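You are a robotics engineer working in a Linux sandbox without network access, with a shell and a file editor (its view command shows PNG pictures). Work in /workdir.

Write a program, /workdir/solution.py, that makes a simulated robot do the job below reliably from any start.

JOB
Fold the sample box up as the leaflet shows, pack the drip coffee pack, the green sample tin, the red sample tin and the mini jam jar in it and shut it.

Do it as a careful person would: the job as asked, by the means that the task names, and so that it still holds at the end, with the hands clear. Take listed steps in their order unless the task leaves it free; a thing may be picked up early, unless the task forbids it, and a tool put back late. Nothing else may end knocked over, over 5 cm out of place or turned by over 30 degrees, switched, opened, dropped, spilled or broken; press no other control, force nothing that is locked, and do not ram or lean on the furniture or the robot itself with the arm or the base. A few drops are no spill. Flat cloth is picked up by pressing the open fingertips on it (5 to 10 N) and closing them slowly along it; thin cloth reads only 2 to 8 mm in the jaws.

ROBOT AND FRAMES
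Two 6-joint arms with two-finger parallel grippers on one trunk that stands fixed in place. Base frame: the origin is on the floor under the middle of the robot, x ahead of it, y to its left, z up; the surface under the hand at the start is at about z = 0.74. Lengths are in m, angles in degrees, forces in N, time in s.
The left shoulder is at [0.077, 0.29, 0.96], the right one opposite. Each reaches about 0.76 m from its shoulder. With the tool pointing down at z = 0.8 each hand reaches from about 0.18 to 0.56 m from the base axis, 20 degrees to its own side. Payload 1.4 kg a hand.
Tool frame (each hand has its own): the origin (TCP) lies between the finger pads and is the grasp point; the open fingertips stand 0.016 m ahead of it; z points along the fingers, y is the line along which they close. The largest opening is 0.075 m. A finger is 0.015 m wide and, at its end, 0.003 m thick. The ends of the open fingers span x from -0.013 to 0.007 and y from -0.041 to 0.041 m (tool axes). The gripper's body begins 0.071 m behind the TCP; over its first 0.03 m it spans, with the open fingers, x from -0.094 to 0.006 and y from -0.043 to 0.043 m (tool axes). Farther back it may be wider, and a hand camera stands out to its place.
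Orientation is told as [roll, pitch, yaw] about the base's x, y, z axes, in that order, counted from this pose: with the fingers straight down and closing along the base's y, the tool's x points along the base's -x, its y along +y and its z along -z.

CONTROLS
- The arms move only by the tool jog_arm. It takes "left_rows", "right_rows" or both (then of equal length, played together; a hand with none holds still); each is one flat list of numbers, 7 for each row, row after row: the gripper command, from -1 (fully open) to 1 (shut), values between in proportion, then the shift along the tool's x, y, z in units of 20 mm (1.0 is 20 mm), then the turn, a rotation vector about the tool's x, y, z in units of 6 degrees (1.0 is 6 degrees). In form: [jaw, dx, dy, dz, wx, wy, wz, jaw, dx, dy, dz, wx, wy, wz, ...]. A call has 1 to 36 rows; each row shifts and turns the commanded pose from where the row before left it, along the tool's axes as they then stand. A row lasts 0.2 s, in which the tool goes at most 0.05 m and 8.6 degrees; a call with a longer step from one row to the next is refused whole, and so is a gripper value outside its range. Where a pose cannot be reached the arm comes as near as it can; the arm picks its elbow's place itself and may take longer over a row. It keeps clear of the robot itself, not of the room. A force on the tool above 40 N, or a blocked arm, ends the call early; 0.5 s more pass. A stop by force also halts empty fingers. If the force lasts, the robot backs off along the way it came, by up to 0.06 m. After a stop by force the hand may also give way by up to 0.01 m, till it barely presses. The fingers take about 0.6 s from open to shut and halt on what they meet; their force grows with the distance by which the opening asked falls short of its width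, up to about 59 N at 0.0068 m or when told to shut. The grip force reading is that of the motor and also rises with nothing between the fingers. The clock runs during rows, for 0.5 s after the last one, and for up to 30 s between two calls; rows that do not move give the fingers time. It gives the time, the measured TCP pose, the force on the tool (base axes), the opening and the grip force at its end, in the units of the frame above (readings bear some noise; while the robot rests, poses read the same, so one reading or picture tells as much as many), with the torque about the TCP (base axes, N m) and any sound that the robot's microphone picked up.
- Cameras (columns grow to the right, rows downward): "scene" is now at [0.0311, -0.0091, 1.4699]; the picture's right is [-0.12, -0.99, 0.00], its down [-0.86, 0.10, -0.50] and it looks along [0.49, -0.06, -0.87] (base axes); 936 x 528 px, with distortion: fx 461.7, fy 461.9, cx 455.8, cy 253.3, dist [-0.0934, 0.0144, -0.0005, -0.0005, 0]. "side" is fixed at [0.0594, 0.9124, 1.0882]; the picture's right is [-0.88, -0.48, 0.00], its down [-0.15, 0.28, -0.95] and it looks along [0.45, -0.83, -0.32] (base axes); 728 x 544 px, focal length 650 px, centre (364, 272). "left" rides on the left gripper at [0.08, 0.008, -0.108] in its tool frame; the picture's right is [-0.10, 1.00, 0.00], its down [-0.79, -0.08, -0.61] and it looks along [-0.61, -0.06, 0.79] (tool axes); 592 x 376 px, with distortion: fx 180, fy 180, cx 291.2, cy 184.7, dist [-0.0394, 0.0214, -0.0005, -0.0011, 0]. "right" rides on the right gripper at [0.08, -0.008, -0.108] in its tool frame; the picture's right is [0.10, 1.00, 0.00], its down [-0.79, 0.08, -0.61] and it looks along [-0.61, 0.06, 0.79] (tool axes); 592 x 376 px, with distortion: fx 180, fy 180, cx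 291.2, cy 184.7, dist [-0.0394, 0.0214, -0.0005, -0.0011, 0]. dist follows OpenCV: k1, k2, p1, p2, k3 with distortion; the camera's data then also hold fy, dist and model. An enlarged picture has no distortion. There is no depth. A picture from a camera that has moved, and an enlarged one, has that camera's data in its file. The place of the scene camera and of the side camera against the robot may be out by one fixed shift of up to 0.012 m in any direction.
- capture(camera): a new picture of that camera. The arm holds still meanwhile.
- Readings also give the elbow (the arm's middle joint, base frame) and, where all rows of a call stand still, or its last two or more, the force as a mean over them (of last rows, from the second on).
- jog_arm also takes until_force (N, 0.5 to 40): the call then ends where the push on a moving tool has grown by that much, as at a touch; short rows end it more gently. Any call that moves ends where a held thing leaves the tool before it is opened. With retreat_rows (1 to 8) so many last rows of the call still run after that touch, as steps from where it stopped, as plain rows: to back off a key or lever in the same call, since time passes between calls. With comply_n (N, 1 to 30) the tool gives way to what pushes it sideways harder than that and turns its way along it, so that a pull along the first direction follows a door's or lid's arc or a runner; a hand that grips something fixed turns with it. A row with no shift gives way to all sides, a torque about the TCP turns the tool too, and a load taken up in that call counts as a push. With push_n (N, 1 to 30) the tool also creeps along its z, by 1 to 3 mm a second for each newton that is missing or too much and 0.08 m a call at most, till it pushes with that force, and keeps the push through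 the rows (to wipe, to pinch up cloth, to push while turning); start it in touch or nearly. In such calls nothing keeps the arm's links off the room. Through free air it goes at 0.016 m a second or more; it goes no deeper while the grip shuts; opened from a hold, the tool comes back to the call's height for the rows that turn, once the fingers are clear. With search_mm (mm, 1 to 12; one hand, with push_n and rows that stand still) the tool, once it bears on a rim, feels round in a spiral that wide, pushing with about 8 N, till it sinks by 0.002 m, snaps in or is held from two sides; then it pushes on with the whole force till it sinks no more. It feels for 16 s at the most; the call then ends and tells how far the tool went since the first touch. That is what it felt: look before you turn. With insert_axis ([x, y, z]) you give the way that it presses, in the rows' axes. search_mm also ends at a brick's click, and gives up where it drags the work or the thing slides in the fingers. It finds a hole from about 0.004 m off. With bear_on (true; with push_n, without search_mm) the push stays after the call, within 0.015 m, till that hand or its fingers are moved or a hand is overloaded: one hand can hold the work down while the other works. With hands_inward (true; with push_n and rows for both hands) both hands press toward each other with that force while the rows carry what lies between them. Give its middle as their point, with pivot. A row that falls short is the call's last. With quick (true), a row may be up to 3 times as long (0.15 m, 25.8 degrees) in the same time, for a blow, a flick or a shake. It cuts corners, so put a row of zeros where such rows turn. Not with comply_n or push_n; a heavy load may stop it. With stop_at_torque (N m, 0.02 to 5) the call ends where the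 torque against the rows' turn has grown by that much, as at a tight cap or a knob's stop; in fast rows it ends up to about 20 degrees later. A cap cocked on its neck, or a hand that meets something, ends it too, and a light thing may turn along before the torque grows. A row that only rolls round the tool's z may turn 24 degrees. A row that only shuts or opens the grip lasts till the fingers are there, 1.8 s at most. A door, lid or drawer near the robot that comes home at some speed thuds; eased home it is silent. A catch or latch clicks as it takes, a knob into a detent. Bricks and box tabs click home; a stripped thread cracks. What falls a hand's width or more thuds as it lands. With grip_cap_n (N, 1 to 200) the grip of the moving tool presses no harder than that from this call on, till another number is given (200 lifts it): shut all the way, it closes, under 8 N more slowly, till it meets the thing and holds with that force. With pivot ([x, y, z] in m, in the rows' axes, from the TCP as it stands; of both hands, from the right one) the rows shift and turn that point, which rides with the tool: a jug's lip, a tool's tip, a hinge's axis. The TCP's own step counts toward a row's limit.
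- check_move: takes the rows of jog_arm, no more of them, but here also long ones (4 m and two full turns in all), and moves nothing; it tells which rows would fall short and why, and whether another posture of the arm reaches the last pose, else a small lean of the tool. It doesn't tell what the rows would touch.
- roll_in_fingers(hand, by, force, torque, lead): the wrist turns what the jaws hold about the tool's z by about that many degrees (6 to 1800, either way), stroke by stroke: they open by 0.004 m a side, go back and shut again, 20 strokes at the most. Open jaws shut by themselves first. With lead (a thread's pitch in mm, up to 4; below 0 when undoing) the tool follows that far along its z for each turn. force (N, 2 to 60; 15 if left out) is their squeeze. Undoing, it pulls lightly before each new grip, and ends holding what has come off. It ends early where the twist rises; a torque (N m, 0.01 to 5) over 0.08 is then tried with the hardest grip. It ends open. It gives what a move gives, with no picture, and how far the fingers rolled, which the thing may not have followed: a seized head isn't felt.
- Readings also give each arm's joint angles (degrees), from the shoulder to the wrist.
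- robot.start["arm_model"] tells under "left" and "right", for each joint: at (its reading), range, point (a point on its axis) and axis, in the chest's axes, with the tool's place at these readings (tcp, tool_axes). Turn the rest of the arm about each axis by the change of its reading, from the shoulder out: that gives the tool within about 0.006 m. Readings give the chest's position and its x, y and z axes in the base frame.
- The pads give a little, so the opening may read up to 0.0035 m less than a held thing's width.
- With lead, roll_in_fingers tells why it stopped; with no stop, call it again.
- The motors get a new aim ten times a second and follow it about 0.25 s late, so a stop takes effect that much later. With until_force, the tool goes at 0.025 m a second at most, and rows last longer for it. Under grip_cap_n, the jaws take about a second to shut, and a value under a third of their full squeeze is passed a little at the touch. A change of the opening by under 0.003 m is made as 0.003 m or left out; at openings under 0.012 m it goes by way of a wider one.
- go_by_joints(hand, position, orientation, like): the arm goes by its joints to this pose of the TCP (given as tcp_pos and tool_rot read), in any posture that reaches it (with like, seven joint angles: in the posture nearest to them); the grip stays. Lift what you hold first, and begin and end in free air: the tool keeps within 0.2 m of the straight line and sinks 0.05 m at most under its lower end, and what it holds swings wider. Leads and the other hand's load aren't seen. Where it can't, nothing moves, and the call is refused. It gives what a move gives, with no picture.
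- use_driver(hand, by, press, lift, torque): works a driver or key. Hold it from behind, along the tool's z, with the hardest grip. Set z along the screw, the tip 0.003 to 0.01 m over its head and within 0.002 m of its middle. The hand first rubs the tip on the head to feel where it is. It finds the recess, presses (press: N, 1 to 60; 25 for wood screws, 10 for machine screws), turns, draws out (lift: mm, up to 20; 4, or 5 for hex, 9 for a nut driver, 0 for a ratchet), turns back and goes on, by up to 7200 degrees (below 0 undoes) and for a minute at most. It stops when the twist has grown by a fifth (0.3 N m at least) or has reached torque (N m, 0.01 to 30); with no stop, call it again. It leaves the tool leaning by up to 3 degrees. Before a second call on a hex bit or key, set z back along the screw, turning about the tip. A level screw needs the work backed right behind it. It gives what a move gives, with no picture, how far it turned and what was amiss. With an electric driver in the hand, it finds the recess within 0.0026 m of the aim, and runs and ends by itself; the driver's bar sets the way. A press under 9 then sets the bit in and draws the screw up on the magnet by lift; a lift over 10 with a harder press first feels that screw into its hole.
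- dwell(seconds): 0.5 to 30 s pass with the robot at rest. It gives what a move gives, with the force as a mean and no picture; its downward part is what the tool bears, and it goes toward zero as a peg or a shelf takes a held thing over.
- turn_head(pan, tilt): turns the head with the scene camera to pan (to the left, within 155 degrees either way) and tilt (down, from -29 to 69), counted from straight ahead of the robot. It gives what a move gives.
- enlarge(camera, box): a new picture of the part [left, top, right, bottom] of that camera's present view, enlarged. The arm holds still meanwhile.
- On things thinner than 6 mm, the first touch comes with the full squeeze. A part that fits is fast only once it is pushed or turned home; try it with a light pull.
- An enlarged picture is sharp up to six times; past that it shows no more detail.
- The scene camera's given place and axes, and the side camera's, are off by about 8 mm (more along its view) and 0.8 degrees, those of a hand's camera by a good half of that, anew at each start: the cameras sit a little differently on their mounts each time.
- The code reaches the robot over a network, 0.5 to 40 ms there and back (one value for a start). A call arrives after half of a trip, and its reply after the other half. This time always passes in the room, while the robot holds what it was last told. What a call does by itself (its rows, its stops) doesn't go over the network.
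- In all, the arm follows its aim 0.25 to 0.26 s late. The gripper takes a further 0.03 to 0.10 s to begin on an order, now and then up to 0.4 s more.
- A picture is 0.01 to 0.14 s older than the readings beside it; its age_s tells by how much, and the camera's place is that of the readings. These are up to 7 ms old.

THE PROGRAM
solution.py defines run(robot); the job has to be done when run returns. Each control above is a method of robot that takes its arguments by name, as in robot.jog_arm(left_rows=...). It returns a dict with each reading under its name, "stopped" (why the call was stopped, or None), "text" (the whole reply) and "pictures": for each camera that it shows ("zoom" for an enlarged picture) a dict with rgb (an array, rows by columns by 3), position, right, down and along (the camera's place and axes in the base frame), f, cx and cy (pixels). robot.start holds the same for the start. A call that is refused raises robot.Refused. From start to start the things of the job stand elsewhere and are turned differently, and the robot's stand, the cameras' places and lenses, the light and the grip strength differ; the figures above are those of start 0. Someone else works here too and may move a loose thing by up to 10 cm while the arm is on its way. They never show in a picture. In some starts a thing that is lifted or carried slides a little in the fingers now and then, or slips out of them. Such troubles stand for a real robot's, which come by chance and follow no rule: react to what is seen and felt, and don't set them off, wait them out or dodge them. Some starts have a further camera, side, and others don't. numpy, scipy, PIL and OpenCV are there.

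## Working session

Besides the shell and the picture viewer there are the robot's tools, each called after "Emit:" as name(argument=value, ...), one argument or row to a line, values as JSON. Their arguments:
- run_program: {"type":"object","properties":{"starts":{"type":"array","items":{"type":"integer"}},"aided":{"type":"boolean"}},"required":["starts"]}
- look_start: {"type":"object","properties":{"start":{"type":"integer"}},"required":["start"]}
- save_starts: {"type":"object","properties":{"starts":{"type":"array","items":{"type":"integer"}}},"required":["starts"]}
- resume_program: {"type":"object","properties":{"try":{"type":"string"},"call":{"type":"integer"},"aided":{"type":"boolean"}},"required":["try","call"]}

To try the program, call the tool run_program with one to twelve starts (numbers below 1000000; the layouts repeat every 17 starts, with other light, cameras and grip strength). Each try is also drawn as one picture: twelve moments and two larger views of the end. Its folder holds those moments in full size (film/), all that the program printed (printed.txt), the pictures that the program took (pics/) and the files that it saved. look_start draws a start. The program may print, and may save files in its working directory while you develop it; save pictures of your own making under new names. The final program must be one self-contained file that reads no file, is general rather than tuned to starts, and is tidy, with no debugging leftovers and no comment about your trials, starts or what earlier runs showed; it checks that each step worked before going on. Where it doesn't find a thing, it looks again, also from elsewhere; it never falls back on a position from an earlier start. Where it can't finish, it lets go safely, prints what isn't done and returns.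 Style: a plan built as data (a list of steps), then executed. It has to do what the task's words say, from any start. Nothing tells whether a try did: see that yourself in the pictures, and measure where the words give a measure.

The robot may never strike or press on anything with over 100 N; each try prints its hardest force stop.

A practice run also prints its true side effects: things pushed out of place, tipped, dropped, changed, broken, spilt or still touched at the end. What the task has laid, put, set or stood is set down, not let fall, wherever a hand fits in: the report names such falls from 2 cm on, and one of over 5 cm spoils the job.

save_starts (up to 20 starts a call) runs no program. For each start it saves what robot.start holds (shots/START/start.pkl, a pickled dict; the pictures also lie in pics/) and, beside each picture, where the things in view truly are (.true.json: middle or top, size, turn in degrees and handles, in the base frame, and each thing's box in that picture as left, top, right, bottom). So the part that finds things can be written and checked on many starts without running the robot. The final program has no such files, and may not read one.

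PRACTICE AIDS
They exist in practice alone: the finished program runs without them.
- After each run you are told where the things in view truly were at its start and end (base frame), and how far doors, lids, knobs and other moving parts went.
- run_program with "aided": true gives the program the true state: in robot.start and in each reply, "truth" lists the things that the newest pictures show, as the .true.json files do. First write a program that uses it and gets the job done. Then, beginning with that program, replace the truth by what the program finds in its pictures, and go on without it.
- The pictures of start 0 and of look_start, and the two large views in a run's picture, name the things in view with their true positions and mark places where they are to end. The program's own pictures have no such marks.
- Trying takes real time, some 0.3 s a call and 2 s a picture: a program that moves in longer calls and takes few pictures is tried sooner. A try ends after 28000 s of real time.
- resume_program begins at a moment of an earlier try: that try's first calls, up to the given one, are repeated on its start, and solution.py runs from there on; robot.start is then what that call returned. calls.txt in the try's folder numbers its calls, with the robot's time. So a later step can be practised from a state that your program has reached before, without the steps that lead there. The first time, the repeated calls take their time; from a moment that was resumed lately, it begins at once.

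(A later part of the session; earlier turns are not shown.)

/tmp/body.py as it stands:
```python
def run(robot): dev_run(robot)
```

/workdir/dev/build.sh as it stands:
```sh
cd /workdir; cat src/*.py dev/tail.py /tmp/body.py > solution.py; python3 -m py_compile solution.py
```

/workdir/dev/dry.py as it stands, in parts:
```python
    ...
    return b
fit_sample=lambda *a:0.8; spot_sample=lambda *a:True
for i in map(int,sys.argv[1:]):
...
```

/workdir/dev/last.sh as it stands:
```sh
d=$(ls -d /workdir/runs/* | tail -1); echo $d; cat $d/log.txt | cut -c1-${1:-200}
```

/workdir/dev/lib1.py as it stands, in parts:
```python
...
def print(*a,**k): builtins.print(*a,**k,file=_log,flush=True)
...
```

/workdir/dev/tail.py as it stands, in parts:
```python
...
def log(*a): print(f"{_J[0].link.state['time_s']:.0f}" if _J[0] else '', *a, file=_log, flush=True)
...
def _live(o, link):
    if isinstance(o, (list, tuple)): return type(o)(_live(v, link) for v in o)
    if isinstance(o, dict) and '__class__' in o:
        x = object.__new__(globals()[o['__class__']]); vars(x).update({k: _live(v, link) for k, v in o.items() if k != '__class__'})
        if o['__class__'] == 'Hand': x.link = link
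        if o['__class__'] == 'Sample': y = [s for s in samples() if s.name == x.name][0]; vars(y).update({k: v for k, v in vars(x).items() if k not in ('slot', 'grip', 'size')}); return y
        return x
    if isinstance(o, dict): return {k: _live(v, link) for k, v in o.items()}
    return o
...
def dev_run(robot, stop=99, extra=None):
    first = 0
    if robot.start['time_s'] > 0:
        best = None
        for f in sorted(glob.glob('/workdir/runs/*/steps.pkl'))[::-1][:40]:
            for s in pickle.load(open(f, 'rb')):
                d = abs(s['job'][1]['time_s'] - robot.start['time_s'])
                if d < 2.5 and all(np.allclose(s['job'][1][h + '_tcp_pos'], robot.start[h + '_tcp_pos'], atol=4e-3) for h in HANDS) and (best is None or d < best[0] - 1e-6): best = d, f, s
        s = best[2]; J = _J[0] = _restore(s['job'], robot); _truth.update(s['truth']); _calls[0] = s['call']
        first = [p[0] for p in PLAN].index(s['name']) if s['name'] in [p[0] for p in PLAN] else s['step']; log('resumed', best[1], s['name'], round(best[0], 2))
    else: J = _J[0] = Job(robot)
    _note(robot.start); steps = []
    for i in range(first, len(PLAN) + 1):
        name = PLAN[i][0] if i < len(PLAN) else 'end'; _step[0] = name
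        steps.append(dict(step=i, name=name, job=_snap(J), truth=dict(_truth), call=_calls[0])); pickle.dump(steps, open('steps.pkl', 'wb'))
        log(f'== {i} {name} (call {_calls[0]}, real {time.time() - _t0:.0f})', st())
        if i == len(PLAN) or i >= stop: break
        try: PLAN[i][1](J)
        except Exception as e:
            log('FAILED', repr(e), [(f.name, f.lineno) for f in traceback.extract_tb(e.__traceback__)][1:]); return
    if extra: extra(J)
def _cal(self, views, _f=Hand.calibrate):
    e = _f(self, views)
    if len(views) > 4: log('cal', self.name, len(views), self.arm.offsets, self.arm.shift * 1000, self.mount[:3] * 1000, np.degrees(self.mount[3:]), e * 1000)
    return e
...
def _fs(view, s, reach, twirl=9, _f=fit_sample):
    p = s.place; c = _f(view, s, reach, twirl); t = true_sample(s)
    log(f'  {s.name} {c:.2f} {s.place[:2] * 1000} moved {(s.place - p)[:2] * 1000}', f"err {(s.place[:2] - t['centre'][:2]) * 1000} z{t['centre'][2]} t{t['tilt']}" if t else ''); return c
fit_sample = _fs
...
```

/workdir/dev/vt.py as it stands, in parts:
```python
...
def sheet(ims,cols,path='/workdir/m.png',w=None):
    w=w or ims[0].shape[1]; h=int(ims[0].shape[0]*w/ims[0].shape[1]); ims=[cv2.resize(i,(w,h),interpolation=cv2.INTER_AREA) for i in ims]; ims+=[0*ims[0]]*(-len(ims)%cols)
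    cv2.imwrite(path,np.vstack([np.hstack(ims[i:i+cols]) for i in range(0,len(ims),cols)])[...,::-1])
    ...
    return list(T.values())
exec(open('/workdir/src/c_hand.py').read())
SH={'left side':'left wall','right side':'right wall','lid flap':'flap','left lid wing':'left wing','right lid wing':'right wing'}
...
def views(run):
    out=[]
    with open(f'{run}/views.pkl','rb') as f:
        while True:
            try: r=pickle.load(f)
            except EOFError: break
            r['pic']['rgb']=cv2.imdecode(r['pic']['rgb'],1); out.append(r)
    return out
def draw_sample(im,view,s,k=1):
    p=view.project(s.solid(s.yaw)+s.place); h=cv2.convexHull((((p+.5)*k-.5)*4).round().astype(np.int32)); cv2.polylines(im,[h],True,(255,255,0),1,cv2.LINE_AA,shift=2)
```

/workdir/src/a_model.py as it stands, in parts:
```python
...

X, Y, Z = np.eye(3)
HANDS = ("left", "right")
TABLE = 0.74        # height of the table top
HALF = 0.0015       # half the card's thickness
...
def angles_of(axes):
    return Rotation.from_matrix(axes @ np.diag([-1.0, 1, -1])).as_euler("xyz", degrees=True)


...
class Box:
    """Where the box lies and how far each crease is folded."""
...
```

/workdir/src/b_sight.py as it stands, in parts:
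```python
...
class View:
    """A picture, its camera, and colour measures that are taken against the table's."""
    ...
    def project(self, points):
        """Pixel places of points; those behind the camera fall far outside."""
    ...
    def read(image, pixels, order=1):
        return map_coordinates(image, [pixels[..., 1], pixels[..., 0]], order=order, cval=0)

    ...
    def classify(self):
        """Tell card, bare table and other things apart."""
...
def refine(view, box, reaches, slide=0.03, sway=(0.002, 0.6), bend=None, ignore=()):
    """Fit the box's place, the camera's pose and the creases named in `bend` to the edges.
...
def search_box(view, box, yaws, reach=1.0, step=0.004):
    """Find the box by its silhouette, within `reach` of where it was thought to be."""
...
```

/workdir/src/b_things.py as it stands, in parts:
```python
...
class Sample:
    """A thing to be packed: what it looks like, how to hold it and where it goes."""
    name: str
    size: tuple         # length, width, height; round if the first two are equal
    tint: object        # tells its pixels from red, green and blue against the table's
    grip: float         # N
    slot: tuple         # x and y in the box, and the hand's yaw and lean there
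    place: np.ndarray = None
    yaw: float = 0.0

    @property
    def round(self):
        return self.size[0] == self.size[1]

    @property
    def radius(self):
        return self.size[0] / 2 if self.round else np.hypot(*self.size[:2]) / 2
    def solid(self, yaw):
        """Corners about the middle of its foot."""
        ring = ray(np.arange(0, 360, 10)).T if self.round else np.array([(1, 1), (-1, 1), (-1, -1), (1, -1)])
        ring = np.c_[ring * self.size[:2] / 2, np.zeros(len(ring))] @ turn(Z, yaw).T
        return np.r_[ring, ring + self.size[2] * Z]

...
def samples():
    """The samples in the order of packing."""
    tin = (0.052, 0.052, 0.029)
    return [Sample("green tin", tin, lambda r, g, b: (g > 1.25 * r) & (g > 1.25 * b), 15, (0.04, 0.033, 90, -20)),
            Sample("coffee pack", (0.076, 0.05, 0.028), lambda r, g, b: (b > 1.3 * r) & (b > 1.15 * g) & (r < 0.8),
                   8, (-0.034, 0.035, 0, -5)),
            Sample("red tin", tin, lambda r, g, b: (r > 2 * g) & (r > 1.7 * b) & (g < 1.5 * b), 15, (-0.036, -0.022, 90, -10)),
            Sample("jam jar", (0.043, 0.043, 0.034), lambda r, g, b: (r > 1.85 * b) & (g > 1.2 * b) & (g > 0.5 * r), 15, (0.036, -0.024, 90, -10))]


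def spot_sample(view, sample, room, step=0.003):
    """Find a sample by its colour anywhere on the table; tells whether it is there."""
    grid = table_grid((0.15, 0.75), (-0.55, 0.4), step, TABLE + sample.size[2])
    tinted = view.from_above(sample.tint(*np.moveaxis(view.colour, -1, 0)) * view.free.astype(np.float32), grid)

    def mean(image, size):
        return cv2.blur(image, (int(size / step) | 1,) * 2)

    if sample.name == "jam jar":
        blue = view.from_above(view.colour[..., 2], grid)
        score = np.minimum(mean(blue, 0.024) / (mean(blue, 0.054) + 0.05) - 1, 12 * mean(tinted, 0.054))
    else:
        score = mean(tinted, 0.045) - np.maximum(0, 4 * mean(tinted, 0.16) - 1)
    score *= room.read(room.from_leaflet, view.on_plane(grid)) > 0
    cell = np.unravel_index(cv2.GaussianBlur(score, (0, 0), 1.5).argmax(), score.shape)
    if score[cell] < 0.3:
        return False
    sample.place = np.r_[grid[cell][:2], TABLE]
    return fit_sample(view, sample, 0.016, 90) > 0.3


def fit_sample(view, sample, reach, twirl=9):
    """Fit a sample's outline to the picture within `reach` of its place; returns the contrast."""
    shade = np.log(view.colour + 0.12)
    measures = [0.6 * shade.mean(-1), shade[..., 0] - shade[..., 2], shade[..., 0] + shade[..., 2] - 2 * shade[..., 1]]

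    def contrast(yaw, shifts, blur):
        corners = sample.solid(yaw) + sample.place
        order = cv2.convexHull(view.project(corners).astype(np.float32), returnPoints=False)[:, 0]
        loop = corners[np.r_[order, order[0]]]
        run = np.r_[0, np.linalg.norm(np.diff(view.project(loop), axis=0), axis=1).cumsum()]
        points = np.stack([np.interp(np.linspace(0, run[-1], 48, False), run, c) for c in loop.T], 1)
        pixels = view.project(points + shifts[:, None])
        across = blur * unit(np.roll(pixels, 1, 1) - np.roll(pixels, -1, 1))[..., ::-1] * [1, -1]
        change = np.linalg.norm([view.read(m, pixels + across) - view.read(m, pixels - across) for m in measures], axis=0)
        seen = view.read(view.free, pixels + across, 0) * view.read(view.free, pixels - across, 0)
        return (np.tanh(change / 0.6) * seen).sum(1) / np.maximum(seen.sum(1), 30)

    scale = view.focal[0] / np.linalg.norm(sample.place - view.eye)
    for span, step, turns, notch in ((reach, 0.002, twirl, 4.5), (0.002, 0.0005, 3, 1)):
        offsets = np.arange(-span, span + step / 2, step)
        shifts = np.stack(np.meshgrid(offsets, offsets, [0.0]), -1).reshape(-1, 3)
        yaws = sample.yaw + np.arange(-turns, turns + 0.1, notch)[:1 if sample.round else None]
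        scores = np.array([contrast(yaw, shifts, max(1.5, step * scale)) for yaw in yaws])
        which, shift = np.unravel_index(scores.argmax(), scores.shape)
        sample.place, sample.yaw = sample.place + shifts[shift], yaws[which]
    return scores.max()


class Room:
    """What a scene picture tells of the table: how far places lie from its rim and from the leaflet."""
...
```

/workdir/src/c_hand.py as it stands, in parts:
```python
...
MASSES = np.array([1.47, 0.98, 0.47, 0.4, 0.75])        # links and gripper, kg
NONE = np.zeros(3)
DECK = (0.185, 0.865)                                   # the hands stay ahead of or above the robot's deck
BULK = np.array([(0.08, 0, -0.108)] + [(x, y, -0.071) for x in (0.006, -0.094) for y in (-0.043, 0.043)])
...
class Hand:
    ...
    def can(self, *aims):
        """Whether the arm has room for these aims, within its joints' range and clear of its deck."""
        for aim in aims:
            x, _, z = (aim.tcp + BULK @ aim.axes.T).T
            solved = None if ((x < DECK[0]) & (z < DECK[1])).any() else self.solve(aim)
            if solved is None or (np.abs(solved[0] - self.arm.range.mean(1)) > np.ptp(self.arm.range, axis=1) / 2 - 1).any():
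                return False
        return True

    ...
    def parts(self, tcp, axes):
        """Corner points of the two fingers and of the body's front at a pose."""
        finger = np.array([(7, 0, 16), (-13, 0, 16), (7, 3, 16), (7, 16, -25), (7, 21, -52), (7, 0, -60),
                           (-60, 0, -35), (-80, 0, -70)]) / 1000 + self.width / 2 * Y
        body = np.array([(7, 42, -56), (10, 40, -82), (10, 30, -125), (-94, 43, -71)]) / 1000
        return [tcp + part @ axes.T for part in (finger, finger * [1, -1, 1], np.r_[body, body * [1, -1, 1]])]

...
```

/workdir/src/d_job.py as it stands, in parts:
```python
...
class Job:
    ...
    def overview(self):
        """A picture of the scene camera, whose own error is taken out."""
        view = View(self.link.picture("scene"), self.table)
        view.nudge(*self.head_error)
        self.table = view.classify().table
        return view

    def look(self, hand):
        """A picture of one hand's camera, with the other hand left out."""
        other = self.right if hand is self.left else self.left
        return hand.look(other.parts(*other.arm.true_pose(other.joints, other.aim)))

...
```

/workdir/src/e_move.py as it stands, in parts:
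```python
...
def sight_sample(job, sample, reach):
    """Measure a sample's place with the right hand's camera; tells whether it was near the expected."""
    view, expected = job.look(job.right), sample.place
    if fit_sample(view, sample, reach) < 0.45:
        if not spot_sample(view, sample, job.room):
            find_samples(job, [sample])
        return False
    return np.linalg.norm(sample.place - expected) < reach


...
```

Emit:
run_program(
  starts=[13],
  aided=true,
)

```text
start 13: the program ran to its end; ended at 65 s after 63 calls; force stops 0; side effects: none; picture: runs/090_start13/film.png
truly, at the start (base frame, m): sample box middle [0.504, 0.278, 0.741], turned 21.0 degrees; drip coffee pack middle [0.328, -0.077, 0.754], turned -89.0 degrees; sample box inside top [0.504, 0.28, 0.743], turned 21.0 degrees; sample tin middle [0.463, -0.03, 0.754], turned 137.0 degrees; sample tin middle [0.31, 0.029, 0.754], turned 178.0 degrees; mini jam jar middle [0.536, 0.051, 0.757], turned 80.0 degrees; sample box left side middle [0.4, 0.238, 0.741], turned to 0.0 degrees (shut 90.0, open 0.0); sample box left back ear middle [0.363, 0.335, 0.741], turned to 0.0 degrees (shut 90.0, open 0.0); sample box left front ear middle [0.438, 0.14, 0.741], turned to -0.0 degrees (shut 90.0, open 0.0); sample box left lid wing middle [0.335, 0.434, 0.741], turned to 0.0 degrees (shut 90.0, open 0.0); sample box back wall middle [0.467, 0.376, 0.741], turned to -0.0 degrees (shut 90.0, open 0.0); sample box front wall middle [0.542, 0.181, 0.741], turned to -0.0 degrees (shut 90.0, open 0.0); sample box wall top middle [0.552, 0.155, 0.741], turned to -0.0 degrees (shut 90.0, open 0.0); sample box lid middle [0.431, 0.468, 0.741], turned to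 0.0 degrees (shut 90.0, open 0.0); sample box inner wall middle [0.562, 0.128, 0.741], turned to -0.0 degrees (shut 90.0, open 0.0); sample box right side middle [0.608, 0.319, 0.741], turned to 0.0 degrees (shut 90.0, open 0.0)
truly, at the end (base frame, m): sample box middle [0.504, 0.278, 0.741], turned 21.0 degrees; drip coffee pack middle [0.328, -0.077, 0.754], turned -89.0 degrees; sample box inside top [0.504, 0.28, 0.743], turned 21.0 degrees; sample tin middle [0.463, -0.03, 0.754], turned 137.0 degrees; sample tin middle [0.31, 0.029, 0.754], turned 178.0 degrees; mini jam jar middle [0.536, 0.051, 0.757], turned 80.0 degrees; sample box left lid wing middle [0.335, 0.434, 0.741], turned to 0.0 degrees (shut 90.0, open 0.0); sample box left front ear middle [0.438, 0.14, 0.741], turned to -0.0 degrees (shut 90.0, open 0.0); sample box lid flap middle [0.397, 0.556, 0.741], turned to 0.0 degrees (shut 90.0, open 0.0); sample box left back ear middle [0.363, 0.335, 0.741], turned to 0.0 degrees (shut 90.0, open 0.0); sample box lid middle [0.431, 0.468, 0.741], turned to 0.0 degrees (shut 90.0, open 0.0); sample box inner wall middle [0.562, 0.128, 0.741], turned to -0.0 degrees (shut 90.0, open 0.0); sample box back wall middle [0.467, 0.376, 0.741], turned to -0.0 degrees (shut 90.0, open 0.0); sample box wall top middle [0.552, 0.155, 0.741], turned to -0.0 degrees (shut 90.0, open 0.0); sample box left side middle [0.4, 0.238, 0.741], turned to 0.0 degrees (shut 90.0, open 0.0); sample box front wall middle [0.542, 0.181, 0.741], turned to -0.0 degrees (shut 90.0, open 0.0)
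truly, parts that move: sample box left side turns from 90 (shut) to 0 (open) degrees: 0 at the start, 0 to 0 on the way, 0 at the end; sample box left back ear turns from 90 (shut) to 0 (open) degrees: 0 at the start, 0 to 0 on the way, 0 at the end; sample box left front ear turns from 90 (shut) to 0 (open) degrees: -0 at the start, -0 to -0 on the way, -0 at the end; sample box left lid wing turns from 90 (shut) to 0 (open) degrees: 0 at the start, 0 to 0 on the way, 0 at the end; sample box back wall turns from 90 (shut) to 0 (open) degrees: -0 at the start, -0 to -0 on the way, -0 at the end; sample box front wall turns from 90 (shut) to 0 (open) degrees: -0 at the start, -0 to -0 on the way, -0 at the end; sample box wall top turns from 90 (shut) to 0 (open) degrees: -0 at the start, -0 to -0 on the way, -0 at the end; sample box lid turns from 90 (shut) to 0 (open) degrees: 0 at the start, 0 to 0 on the way, 0 at the end
```

```bash
cd /workdir; sh dev/last.sh 170
```

```text
/workdir/runs/090_start13
0 == 0 find the flat box (call 0, real 0) [0.504 0.278 y21 t0 ]
4 == 1 calibrate the left arm (call 4, real 4) [0.504 0.278 y21 t0 ]
18 cal left 5 [ 0.1 -0.3 -0.1  2.4  1.1  2.8] [13.3 -7.3 -0.9] [-3.9 -4.2  3.7] [-0.3  0.4  0. ] [0.8 0.7 0.7 0.5 0.8]
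22 cal left 6 [ 0.2 -0.3  0.2  2.1  1.1  2.9] [13.9 -6.8  0.6] [-4.4 -4.   3.2] [-0.3  0.4  0. ] [0.6 0.4 0.8 0.3 1.9 1.4]
25 cal left 7 [ 0.2 -1.   0.8  2.3  1.2  2.9] [16.5 -6.9 -0.9] [-4.8 -3.7  3.6] [-0.2  0.3  0. ] [0.5 0.6 0.6 0.6 1.2 2.1 1.1]
28 == 2 calibrate the right arm (call 26, real 31) [0.504 0.278 y21 t0 ]
43 cal right 5 [ 0.3 -0.3  1.5  2.7  0.4 -3.6] [25.  -4.6  2.9] [2.6 0.5 3.2] [ 0.   0.1 -0.1] [1.5 0.8 1.  0.6 1.7]
47 cal right 6 [ 0.2 -0.5  1.7  2.7  0.4 -3.8] [25.1 -3.7  3.1] [2.9 0.5 3.9] [-0.   0.  -0.1] [1.5 0.8 0.7 0.6 1.5 0.4]
51 cal right 7 [ 0.2 -0.5  1.8  2.7  0.3 -3.7] [25.7 -3.8  2.8] [2.7 0.4 3.8] [ 0.   0.  -0.1] [1.8 0.8 0.8 0.8 1.5 0.3 1.2]
55 == 3 find the samples (call 49, real 61) [0.504 0.278 y21 t0 ]
55   green tin 0.71 [467.5 -31.5] moved [ 5.5 -0.5] err [ 4.5 -1.5] z0.754 t0
55   coffee pack 0.70 [333.5 -79.5] moved [  6.5 -12.5] err [ 5.5 -2.5] z0.754 t0
55   red tin 0.84 [316.   25.5] moved [ 4.  -0.5] err [ 6.  -3.5] z0.754 t0
55   jam jar 0.54 [540.  49.] moved [ 3. -1.] err [ 4. -2.] z0.757 t0
55 == 4 clear the work place (call 50, real 62) [0.504 0.278 y21 t0 ]
58   coffee pack 0.40 [331. -84.] moved [-2.5 -4.5] err [ 3. -7.] z0.754 t0
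58   coffee pack 0.40 [330.5 -84. ] moved [  0.5 -11. ] err [ 2.5 -7. ] z0.754 t0
60   coffee pack 0.43 [331.  -83.5] moved [0.5 0.5] err [ 3.  -6.5] z0.754 t0
60   coffee pack 0.43 [331.  -83.5] moved [-2.  13.5] err [ 3.  -6.5] z0.754 t0
61   coffee pack 0.41 [330.5 -84. ] moved [-0.5 -0.5] err [ 2.5 -7. ] z0.754 t0
61   coffee pack 0.41 [330.5 -84. ] moved [-2.5 13. ] err [ 2.5 -7. ] z0.754 t0
62   coffee pack 0.42 [330.5 -83.5] moved [0.  0.5] err [ 2.5 -6.5] z0.754 t0
62   coffee pack 0.42 [330.5 -83.5] moved [-2.5 13.5] err [ 2.5 -6.5] z0.754 t0
63   coffee pack 0.42 [330.5 -83.5] moved [0. 0.] err [ 2.5 -6.5] z0.754 t0
63   coffee pack 0.42 [330.5 -83.5] moved [-2.5 13.5] err [ 2.5 -6.5] z0.754 t0
65   coffee pack 0.42 [330.5 -83.5] moved [0. 0.] err [ 2.5 -6.5] z0.754 t0
65   coffee pack 0.42 [330.5 -83.5] moved [-2.5 13.5] err [ 2.5 -6.5] z0.754 t0
65 FAILED Trouble('the coffee pack cannot be gripped') [('clear_work_place', 1214), ('carry', 1155), ('take', 1149)]
```

```bash
cd /workdir; cat >> dev/vt.py <<'E'
exec(open('/workdir/src/d_job.py').read())
def _live(o,link):
    if isinstance(o,(list,tuple)): return type(o)(_live(v,link) for v in o)
    if isinstance(o,dict) and '__class__' in o:
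        x=object.__new__(globals()[o['__class__']]); vars(x).update({k:_live(v,link) for k,v in o.items() if k!='__class__'})
        if o['__class__']=='Hand': x.link=link
        if o['__class__']=='Sample': x.tint=[s for s in samples() if s.name==x.name][0].tint
        return x
    if isinstance(o,dict): return {k:_live(v,link) for k,v in o.items()}
    return o
def revive(r):
    """job and view of a saved picture"""
    J=object.__new__(Job); J.link=object.__new__(Link); J.link.state=r['job'][1]; J.link.picture=lambda c:r['pic']
    vars(J).update(_live(r['job'][0],J.link)); J.hands=[J.left,J.right]
    return J,(J.overview() if r['camera']=='scene' else J.look(getattr(J,r['camera'])))
def last(n=1): return sorted(glob.glob('/workdir/runs/*'))[-n]
E
cat > /tmp/t.py <<'E'
exec(open('/workdir/dev/vt.py').read())
r=views(last())[-6]; J,v=revive(r); s=J.samples[1]; print(fit_sample(v,s,0.024))
im=cv2.resize(v.rgb.astype(np.uint8),None,fx=2,fy=2); im[cv2.resize(v.free,None,fx=2,fy=2)==0]//=2; draw_sample(im,v,s,2); sheet([im],1)
E
python3 /tmp/t.py
```

```text
0.3984139760335286
```

View /workdir/m.png

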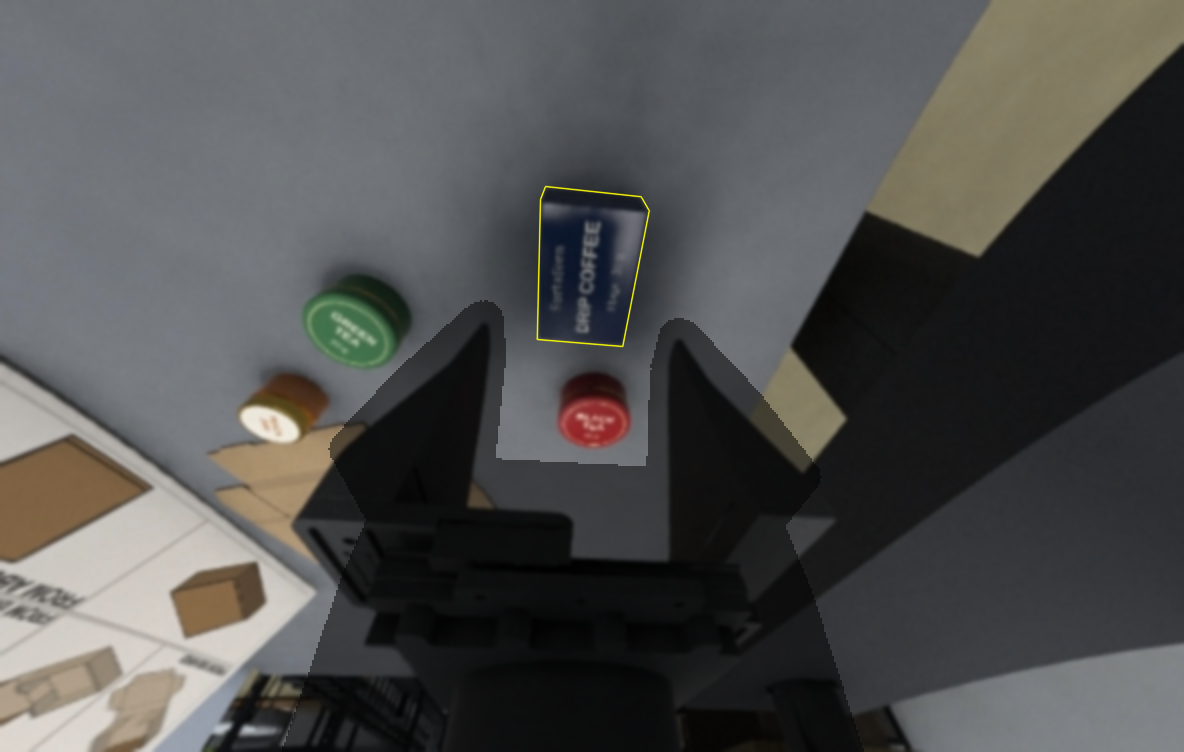

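```bash
cd /workdir; python3 - <<'E'
s=open('src/b_things.py').read()
s=s.replace('''"""Fit a sample's outline to the picture within `reach` of its place; returns the contrast."""''','''"""Fit a sample's outline to the picture within `reach` of its place; returns the share of it that shows."""''')
s=s.replace("def contrast(yaw, shifts, blur):","def contrast(yaw, shifts, blur, full):").replace("return (np.tanh(change / 0.6) * seen).sum(1)","return (full(change) * seen).sum(1)")
s=s.replace("[contrast(yaw, shifts, max(1.5, step * scale)) for yaw in yaws]","[contrast(yaw, shifts, max(1.5, step * scale), lambda c: np.tanh(c / 0.4)) for yaw in yaws]")
s=s.replace("    return scores.max()\n","    return contrast(sample.yaw, NONE[None], 2, lambda c: c > 0.14)[0]\n")
s=s.replace("return fit_sample(view, sample, 0.016, 90) > 0.3","return fit_sample(view, sample, 0.016, 90) > 0.7")
open('src/b_things.py','w').write(s)
s=open('src/c_hand.py').read()
s=s.replace("NONE = np.zeros(3)\n","").replace(", (10, 30, -125), (-94, 43, -71)])",", (10, 30, -125)])")
open('src/c_hand.py','w').write(s)
s=open('src/a_model.py').read()
s=s.replace("X, Y, Z = np.eye(3)\n","X, Y, Z = np.eye(3)\nNONE = np.zeros(3)\n")
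open('src/a_model.py','w').write(s)
E
cat > /tmp/t.py <<'E'
exec(open('/workdir/dev/vt.py').read())
pos={};neg={}
for run in glob.glob('runs/088_*')+[last()]:
  V=views(run); J0,v0=None,None
  r=V[0]; v0=View(r['pic']).classify(); b=Box((0.4,0.15),0); search_box(v0,b,range(-60,60,4)); refine(v0,b,(6,4,2,2),sway=(0.008,0.8)); R=Room(v0); S=samples()
  for s in S: spot_sample(v0,s,R); pos.setdefault('scene '+s.name,[]).append(fit_sample(v0,s,0.004))
  for r in V[10:15]+V[-1:]:
    if r['camera']!='right': continue
    r['job'][0].setdefault('samples',[]); J,v=revive(r)
    for s in S:
        if not v.read(v.free,v.project(s.solid(s.yaw)+s.place),0).mean()>0.7 or np.linalg.norm(s.place-v.eye)>0.33: continue
        t=replace(s); pos.setdefault(s.name,[]).append(fit_sample(v,t,0.024))
        for d in ((0.04,0),(0,0.05),(-0.04,0.03)):
            t=replace(s,place=s.place+np.r_[d,0]); neg.setdefault(s.name,[]).append(fit_sample(v,t,0.024))
for k in pos: print(k,np.sort(np.array(pos[k])*100).round().astype(int),np.sort(np.array(neg.get(k,[]))*100)[-8:].round().astype(int))
E
python3 /tmp/t.py
```

```text
scene green tin [100 100 100 100 100] []
scene coffee pack [100 100 100 100 100] []
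scene red tin [100 100 100 100 100] []
scene jam jar [100 100 100 100 100] []
red tin [100 100 100 100 100 100 100 100 100 100 100] [71 73 77 77 81 87 87 90]
coffee pack [ 96 100 100 100 100 100] [50 53 56 56 60 61 62 69]
jam jar [100 100 100 100 100] [33 33 48 52 56 58 67 71]
green tin [100 100 100 100 100 100 100 100] [53 53 55 56 56 57 65 76]
```

```bash
cd /workdir; sed -i 's/if fit_sample(view, sample, reach) < 0.45:/if fit_sample(view, sample, reach) < 0.85:/' src/e_move.py; sh dev/build.sh
```

```text
(no output)
```

Emit:
resume_program(
  try="090_start13",
  call=50,
  aided=true,
)

```text
start 13: the program crashed; ended at 55 s after 0 calls; force stops 0; side effects: none; picture: runs/091_start13/film.png
truly, at the start (base frame, m): sample box middle [0.504, 0.278, 0.741], turned 21.0 degrees; drip coffee pack middle [0.328, -0.077, 0.754], turned -89.0 degrees; sample box inside top [0.504, 0.28, 0.743], turned 21.0 degrees; sample tin middle [0.463, -0.03, 0.754], turned 137.0 degrees; sample tin middle [0.31, 0.029, 0.754], turned 178.0 degrees; mini jam jar middle [0.536, 0.051, 0.757], turned 80.0 degrees; sample box left side middle [0.4, 0.238, 0.741], turned to 0.0 degrees (shut 90.0, open 0.0); sample box left back ear middle [0.363, 0.335, 0.741], turned to 0.0 degrees (shut 90.0, open 0.0); sample box left front ear middle [0.438, 0.14, 0.741], turned to -0.0 degrees (shut 90.0, open 0.0); sample box left lid wing middle [0.335, 0.434, 0.741], turned to 0.0 degrees (shut 90.0, open 0.0); sample box back wall middle [0.467, 0.376, 0.741], turned to -0.0 degrees (shut 90.0, open 0.0); sample box front wall middle [0.542, 0.181, 0.741], turned to -0.0 degrees (shut 90.0, open 0.0); sample box wall top middle [0.552, 0.155, 0.741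], turned to -0.0 degrees (shut 90.0, open 0.0); sample box lid middle [0.431, 0.468, 0.741], turned to 0.0 degrees (shut 90.0, open 0.0); sample box inner wall middle [0.562, 0.128, 0.741], turned to -0.0 degrees (shut 90.0, open 0.0); sample box right side middle [0.608, 0.319, 0.741], turned to 0.0 degrees (shut 90.0, open 0.0)
truly, at the end (base frame, m): sample box middle [0.504, 0.278, 0.741], turned 21.0 degrees; drip coffee pack middle [0.328, -0.077, 0.754], turned -89.0 degrees; sample box inside top [0.504, 0.28, 0.743], turned 21.0 degrees; sample tin middle [0.463, -0.03, 0.754], turned 137.0 degrees; sample tin middle [0.31, 0.029, 0.754], turned 178.0 degrees; mini jam jar middle [0.536, 0.051, 0.757], turned 80.0 degrees; sample box left lid wing middle [0.335, 0.434, 0.741], turned to 0.0 degrees (shut 90.0, open 0.0); sample box lid flap middle [0.397, 0.556, 0.741], turned to 0.0 degrees (shut 90.0, open 0.0); sample box left back ear middle [0.363, 0.335, 0.741], turned to 0.0 degrees (shut 90.0, open 0.0); sample box lid middle [0.431, 0.468, 0.741], turned to 0.0 degrees (shut 90.0, open 0.0); sample box back wall middle [0.467, 0.376, 0.741], turned to -0.0 degrees (shut 90.0, open 0.0); sample box left side middle [0.4, 0.238, 0.741], turned to 0.0 degrees (shut 90.0, open 0.0); sample box right lid wing middle [0.524, 0.507, 0.741], turned to 0.0 degrees (shut 90.0, open 0.0); sample box right back ear middle [0.571, 0.415, 0.741], turned to 0.0 degrees (shut 90.0, open 0.0); sample box left front ear middle [0.438, 0.14, 0.741], turned to -0.0 degrees (shut 90.0, open 0.0)
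truly, parts that move: sample box left side turns from 90 (shut) to 0 (open) degrees: 0 at the start, 0 to 0 on the way, 0 at the end; sample box left back ear turns from 90 (shut) to 0 (open) degrees: 0 at the start, 0 to 0 on the way, 0 at the end; sample box left front ear turns from 90 (shut) to 0 (open) degrees: -0 at the start, -0 to -0 on the way, -0 at the end; sample box left lid wing turns from 90 (shut) to 0 (open) degrees: 0 at the start, 0 to 0 on the way, 0 at the end; sample box back wall turns from 90 (shut) to 0 (open) degrees: -0 at the start, -0 to -0 on the way, -0 at the end; sample box front wall turns from 90 (shut) to 0 (open) degrees: -0 at the start, -0 to -0 on the way, -0 at the end; sample box wall top turns from 90 (shut) to 0 (open) degrees: -0 at the start, -0 to -0 on the way, -0 at the end; sample box lid turns from 90 (shut) to 0 (open) degrees: 0 at the start, 0 to 0 on the way, 0 at the end
Traceback (most recent call last):
  File "solution.py", line 1501, in run
    def run(robot): dev_run(robot)
                    ~~~~~~~^^^^^^^
  File "solution.py", line 1460, in dev_run
    for s in pickle.load(open(f, 'rb')):
             ~~~~~~~~~~~^^^^^^^^^^^^^^^
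EOFError: Ran out of input
```

```bash
cd /workdir; sh dev/last.sh 150
```

```text
/workdir/runs/091_start13
```

```bash
cd /workdir; rm -f runs/089_start13/steps.pkl; python3 - <<'E'
s=open('dev/tail.py').read()
s=s.replace("        for f in sorted(glob.glob('/workdir/runs/*/steps.pkl'))[::-1][:40]:\n","        for f in sorted(glob.glob('/workdir/runs/*/steps.pkl'))[::-1][:40]:\n            if os.path.getsize(f) < 10: continue\n")
open('dev/tail.py','w').write(s)
E
sh dev/build.sh
```

```text
(no output)
```

Emit:
resume_program(
  try="090_start13",
  call=50,
  aided=true,
)

```text
start 13: the program ran to its end; ended at 156 s after 83 calls; force stops 0; side effects: none; picture: runs/092_start13/film.png
truly, at the start (base frame, m): sample box middle [0.504, 0.278, 0.741], turned 21.0 degrees; drip coffee pack middle [0.328, -0.077, 0.754], turned -89.0 degrees; sample box inside top [0.504, 0.28, 0.743], turned 21.0 degrees; sample tin middle [0.463, -0.03, 0.754], turned 137.0 degrees; sample tin middle [0.31, 0.029, 0.754], turned 178.0 degrees; mini jam jar middle [0.536, 0.051, 0.757], turned 80.0 degrees; sample box left side middle [0.4, 0.238, 0.741], turned to 0.0 degrees (shut 90.0, open 0.0); sample box left back ear middle [0.363, 0.335, 0.741], turned to 0.0 degrees (shut 90.0, open 0.0); sample box left front ear middle [0.438, 0.14, 0.741], turned to -0.0 degrees (shut 90.0, open 0.0); sample box left lid wing middle [0.335, 0.434, 0.741], turned to 0.0 degrees (shut 90.0, open 0.0); sample box back wall middle [0.467, 0.376, 0.741], turned to -0.0 degrees (shut 90.0, open 0.0); sample box front wall middle [0.542, 0.181, 0.741], turned to -0.0 degrees (shut 90.0, open 0.0); sample box wall top middle [0.552, 0.155, 0.741],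 turned to -0.0 degrees (shut 90.0, open 0.0); sample box lid middle [0.431, 0.468, 0.741], turned to 0.0 degrees (shut 90.0, open 0.0); sample box inner wall middle [0.562, 0.128, 0.741], turned to -0.0 degrees (shut 90.0, open 0.0); sample box right side middle [0.608, 0.319, 0.741], turned to 0.0 degrees (shut 90.0, open 0.0)
truly, at the end (base frame, m): sample box middle [0.504, 0.278, 0.741], turned 21.0 degrees; drip coffee pack middle [0.33, -0.254, 0.754], turned 179.0 degrees; sample box inside top [0.504, 0.28, 0.743], turned 21.0 degrees; sample tin middle [0.51, -0.235, 0.755], turned 138.0 degrees; sample tin middle [0.425, -0.234, 0.755], turned 177.0 degrees; mini jam jar middle [0.536, 0.051, 0.757], turned 80.0 degrees; sample box left lid wing middle [0.335, 0.434, 0.741], turned to 0.0 degrees (shut 90.0, open 0.0); sample box lid flap middle [0.397, 0.556, 0.741], turned to 0.0 degrees (shut 90.0, open 0.0); sample box left back ear middle [0.363, 0.335, 0.741], turned to 0.0 degrees (shut 90.0, open 0.0); sample box lid middle [0.431, 0.468, 0.741], turned to 0.0 degrees (shut 90.0, open 0.0); sample box back wall middle [0.467, 0.376, 0.741], turned to -0.0 degrees (shut 90.0, open 0.0); sample box left side middle [0.4, 0.238, 0.741], turned to 0.0 degrees (shut 90.0, open 0.0); sample box right lid wing middle [0.524, 0.507, 0.741], turned to 0.0 degrees (shut 90.0, open 0.0); sample box right back ear middle [0.571, 0.415, 0.741], turned to 0.0 degrees (shut 90.0, open 0.0); sample box left front ear middle [0.438, 0.14, 0.741], turned to -0.0 degrees (shut 90.0, open 0.0)
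truly, parts that move: sample box left side turns from 90 (shut) to 0 (open) degrees: 0 at the start, 0 to 0 on the way, 0 at the end; sample box left back ear turns from 90 (shut) to 0 (open) degrees: 0 at the start, 0 to 0 on the way, 0 at the end; sample box left front ear turns from 90 (shut) to 0 (open) degrees: -0 at the start, -0 to -0 on the way, -0 at the end; sample box left lid wing turns from 90 (shut) to 0 (open) degrees: 0 at the start, 0 to 0 on the way, 0 at the end; sample box back wall turns from 90 (shut) to 0 (open) degrees: -0 at the start, -0 to -0 on the way, -0 at the end; sample box front wall turns from 90 (shut) to 0 (open) degrees: -0 at the start, -0 to -0 on the way, -0 at the end; sample box wall top turns from 90 (shut) to 0 (open) degrees: -0 at the start, -0 to -0 on the way, -0 at the end; sample box lid turns from 90 (shut) to 0 (open) degrees: 0 at the start, 0 to 0 on the way, 0 at the end
```

```bash
cd /workdir; sh dev/last.sh 150
```

```text
/workdir/runs/092_start13
55 resumed /workdir/runs/090_start13/steps.pkl find the samples 0.1
55 == 3 find the samples (call 49, real 0) [0.504 0.278 y21 t0 ]
55   green tin 1.00 [467.5 -31. ] moved [5.5 0. ] err [ 4.5 -1. ] z0.754 t0
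55   coffee pack 1.00 [333.5 -79.5] moved [  6.5 -12.5] err [ 5.5 -2.5] z0.754 t0
55   red tin 1.00 [316.   25.5] moved [ 4.  -0.5] err [ 6.  -3.5] z0.754 t0
55   jam jar 1.00 [538.  49.] moved [ 1. -1.] err [ 2. -2.] z0.757 t0
55 == 4 clear the work place (call 50, real 1) [0.504 0.278 y21 t0 ]
58   coffee pack 0.98 [331.5 -83.5] moved [-2. -4.] err [ 3.5 -6.5] z0.754 t0
60   coffee pack 0.92 [331. -84.] moved [-0.5 -0.5] err [ 3. -7.] z0.754 t0
80   red tin 1.00 [314.   24.5] moved [-2. -1.] err [ 4.  -4.5] z0.754 t0
82   red tin 1.00 [313.  24.] moved [-1.  -0.5] err [ 3. -5.] z0.754 t0
102   green tin 1.00 [476. -26.] moved [8.5 5. ] err [13.  4.] z0.754 t0
104   green tin 1.00 [472.5 -28.5] moved [-3.5 -2.5] err [9.5 1.5] z0.754 t0
126   jam jar 0.94 [541.5  47. ] moved [ 3.5 -2. ] err [ 5.5 -4. ] z0.757 t0
127   jam jar 0.69 [539.   49.5] moved [-2.5  2.5] err [ 3.  -1.5] z0.757 t0
130   jam jar 1.00 [538.   49.5] moved [ 1.  -0.5] err [ 2.  -1.5] z0.757 t0
133   jam jar 0.77 [540.   46.5] moved [ 2. -3.] err [ 4.  -4.5] z0.757 t0
133   jam jar 0.77 [540.   46.5] moved [3.  2.5] err [ 4.  -4.5] z0.757 t0
135   jam jar 0.98 [540.5  46.5] moved [0.5 0. ] err [ 4.5 -4.5] z0.757 t0
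136   jam jar 0.71 [538.5  49.5] moved [-2.  3.] err [ 2.5 -1.5] z0.757 t0
139   jam jar 1.00 [538.  50.] moved [1. 0.] err [ 2. -1.] z0.757 t0
143   jam jar 0.92 [540.5  47. ] moved [ 2.5 -3. ] err [ 4.5 -4. ] z0.757 t0
144   jam jar 0.71 [539.  49.] moved [-1.5  2. ] err [ 3. -2.] z0.757 t0
147   jam jar 1.00 [538.  50.] moved [1. 0.] err [ 2. -1.] z0.757 t0
150   jam jar 0.81 [540.   46.5] moved [ 2.  -3.5] err [ 4.  -4.5] z0.757 t0
150   jam jar 0.81 [540.   46.5] moved [3.  2.5] err [ 4.  -4.5] z0.757 t0
152   jam jar 1.00 [540.5  47. ] moved [0.5 0.5] err [ 4.5 -4. ] z0.757 t0
153   jam jar 0.69 [537.5  49.5] moved [-3.   2.5] err [ 1.5 -1.5] z0.757 t0
156   jam jar 1.00 [537.5  50. ] moved [0.5 0. ] err [ 1.5 -1. ] z0.757 t0
156 FAILED Trouble('the jam jar cannot be gripped') [('clear_work_place', 1214), ('carry', 1155), ('take', 1149)]
```

```bash
cd /workdir; cat > /tmp/t.py <<'E'
exec(open('/workdir/dev/vt.py').read())
V=[r for r in views(last()) if r['camera']=='right']; ims=[]
for k,n in ((4,0),(5,0),(6,3),(7,3),(8,3),(3,2)):
    J,v=revive(V[k]); s=J.samples[n]; print(fit_sample(v,s,0.024),angles_of(J.right.axes))
    im=cv2.resize(v.rgb.astype(np.uint8),None,fx=3,fy=3); im[cv2.resize(v.free,None,fx=3,fy=3)==0]//=2; draw_sample(im,v,s,3); u=(v.project(s.place)*3).astype(int); ims.append(im[u[1]-120:u[1]+240,u[0]-220:u[0]+220])
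sheet(ims,3)
E
python3 /tmp/t.py
```

```text
1.0 [ 0.   0.3 30. ]
1.0 [ 0.1 -0.4 18.5]
1.0 [  0.3 -30.3  30.1]
0.7083333333333334 [  0.1 -29.8  18.2]
0.8125 [ -0.2 -29.4  30.3]
1.0 [ 0.1 -0.1 18.5]
```

View /workdir/m.png

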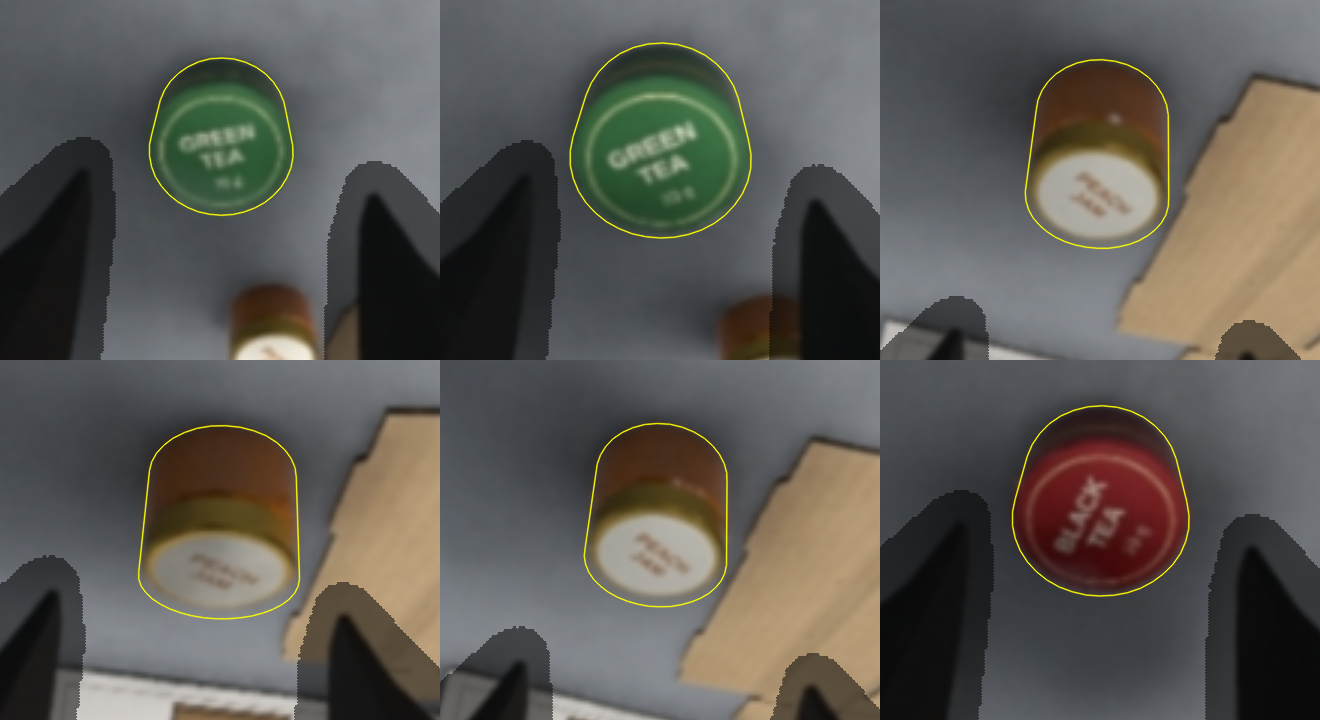

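```bash
cd /workdir; python3 - <<'E'
s=open('src/b_things.py').read()
s=s.replace("    place: np.ndarray = None\n","    neck: float = 1.0   # width of its top against that of its foot\n    place: np.ndarray = None\n")
s=s.replace("return np.r_[ring, ring + self.size[2] * Z]","return np.r_[ring, ring + 0.65 * self.size[2] * Z, self.neck * ring + self.size[2] * Z]")
s=s.replace("15, (0.036, -0.024, 90, -10))]","15, (0.036, -0.024, 90, -10), 0.9)]")
s=s.replace("yaws = sample.yaw + np.arange(-turns, turns + 0.1, notch)[:1 if sample.round else None]","yaws = [sample.yaw] if sample.round else sample.yaw + np.arange(-turns, turns + 0.1, notch)")
open('src/b_things.py','w').write(s)
s=open('src/c_hand.py').read()
s=s.replace('''            if solved is None or (np.abs(solved[0] - self.arm.range.mean(1)) > np.ptp(self.arm.range, axis=1) / 2 - 1).any():
                return False''','''            if solved is None or (np.abs(solved[0] - self.arm.range.mean(1)) > np.ptp(self.arm.range, axis=1) / 2 - SPARE).any():
                return False''')
s=s.replace("DECK = (","SPARE = np.array([2, 2, 18, 2, 2, 2])                   # of each joint's range, degrees\nDECK = (")
open('src/c_hand.py','w').write(s)
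s=open('dev/tail.py').read()
s=s.replace("('slot', 'grip', 'size')","('slot', 'grip', 'size', 'neck')")
open('dev/tail.py','w').write(s)
E
sed -i 's/J.samples\[n\]; print/J.samples[n]; s.neck=0.9 if n==3 else 1; print/' /tmp/t.py; python3 /tmp/t.py; python3 dev/dry.py $(seq 0 16) 2>&1 | grep -v "t=" | cut -c1-150 | head -40; sh dev/build.sh
```

```text
1.0 [ 0.   0.3 30. ]
1.0 [ 0.1 -0.4 18.5]
1.0 [  0.3 -30.3  30.1]
1.0 [  0.1 -29.8  18.2]
1.0 [ -0.2 -29.4  30.3]
1.0 [ 0.1 -0.1 18.5]
  trouble clear the work place the coffee pack cannot be gripped ['clear_work_place', 'carry', 'take']
0 [0.401 0.161] 0 [ 0.529 -0.028] [ 0.442 -0.24 ] [ 0.666 -0.145] [ 0.455 -0.121]
  trouble clear the work place the jam jar cannot be gripped ['clear_work_place', 'carry', 'take']
1 [0.401 0.161] 0 [ 0.543 -0.178] [ 0.269 -0.268] [ 0.379 -0.226] [ 0.284 -0.163]
  trouble clear the work place the jam jar cannot be gripped ['clear_work_place', 'carry', 'take']
2 [0.401 0.161] 0 [ 0.624 -0.115] [ 0.489 -0.297] [ 0.361 -0.121] [ 0.397 -0.198]
  trouble clear the work place the green tin cannot be gripped ['clear_work_place', 'carry', 'take']
3 [0.401 0.161] 0 [ 0.346 -0.12 ] [ 0.535 -0.156] [ 0.267 -0.307] [ 0.428 -0.258]
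  trouble clear the work place the coffee pack cannot be gripped ['clear_work_place', 'carry', 'take']
4 [0.401 0.161] 0 [ 0.542 -0.016] [ 0.329 -0.187] [ 0.418 -0.19 ] [ 0.386 -0.043]
  trouble clear the work place the coffee pack cannot be gripped ['clear_work_place', 'carry', 'take']
5 [0.401 0.161] 0 [ 0.306 -0.239] [ 0.536 -0.227] [ 0.651 -0.175] [ 0.404 -0.294]
  trouble clear the work place the coffee pack cannot be gripped ['clear_work_place', 'carry', 'take']
6 [0.401 0.161] 0 [ 0.421 -0.146] [ 0.328 -0.214] [ 0.265 -0.031] [0.555 0.018]
  trouble clear the work place the coffee pack cannot be gripped ['clear_work_place', 'carry', 'take']
7 [0.401 0.161] 0 [ 0.531 -0.031] [ 0.442 -0.17 ] [ 0.407 -0.069] [0.531 0.048]
  trouble clear the work place the green tin cannot be gripped ['clear_work_place', 'carry', 'take']
8 [0.401 0.161] 0 [ 0.453 -0.224] [ 0.274 -0.02 ] [ 0.378 -0.144] [ 0.606 -0.135]
  trouble clear the work place the coffee pack cannot be gripped ['clear_work_place', 'carry', 'take']
9 [0.401 0.161] 0 [0.364 0.023] [ 0.311 -0.097] [ 0.572 -0.14 ] [ 0.447 -0.096]
  trouble clear the work place the jam jar cannot be gripped ['clear_work_place', 'carry', 'take']
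10 [0.401 0.161] 0 [ 0.546 -0.169] [ 0.326 -0.266] [ 0.47  -0.285] [ 0.33  -0.143]
  trouble clear the work place the jam jar cannot be gripped ['clear_work_place', 'carry', 'take']
11 [0.401 0.161] 0 [ 0.578 -0.033] [ 0.463 -0.042] [ 0.507 -0.136] [ 0.286 -0.149]
  trouble clear the work place the jam jar cannot be gripped ['clear_work_place', 'carry', 'take']
12 [0.401 0.161] 0 [ 0.35 -0.15] [ 0.291 -0.306] [ 0.428 -0.322] [ 0.236 -0.138]
  trouble clear the work place the coffee pack cannot be gripped ['clear_work_place', 'carry', 'take']
13 [0.401 0.161] 0 [ 0.463 -0.03 ] [ 0.328 -0.077] [0.31  0.029] [0.536 0.051]
  trouble clear the work place the jam jar cannot be gripped ['clear_work_place', 'carry', 'take']
14 [0.401 0.161] 0 [ 0.479 -0.147] [ 0.379 -0.083] [0.542 0.089] [0.287 0.006]
  trouble clear the work place the jam jar cannot be gripped ['clear_work_place', 'carry', 'take']
15 [0.401 0.161] 0 [0.546 0.001] [ 0.446 -0.053] [ 0.648 -0.125] [ 0.359 -0.162]
  trouble clear the work place the coffee pack cannot be gripped ['clear_work_place', 'carry', 'take']
16 [0.401 0.161] 0 [ 0.522 -0.167] [ 0.34  -0.142] [ 0.384 -0.055] [0.549 0.052]
```

```bash
cd /workdir; sed -i 's/fit_sample=lambda \*a:0.8/fit_sample=lambda *a:1/' dev/dry.py; python3 dev/dry.py $(seq 0 16) 2>&1 | grep  "!\|troub" | cut -c1-150 | head -20; python3 - <<'E'
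s=open('/workdir/dev/tail.py').read()
s=s.replace("    log(f'  {s.name} {c:.2f}","    if c < 0.9 or (t and np.linalg.norm(s.place[:2] - t['centre'][:2]) > 0.012) or (t and t['tilt']) or not t: log(f'  {s.name} {c:.2f}")
s=s.replace("    if len(views) > 4: log('cal'","    if len(views) > 6 or e.max() > 0.004: log('cal'")
open('/workdir/dev/tail.py','w').write(s)
E
cat > dev/logs.sh <<'E'
# logs of the newest batch
n=$(ls /workdir/runs | tail -1 | cut -d_ -f1); for d in /workdir/runs/${n}_*; do echo "#### $(basename $d)"; cat $d/log.txt | grep -v "${2:-zzzz}" | cut -c1-${1:-150}; done
E
sh dev/build.sh
```

```text
(no output)
```

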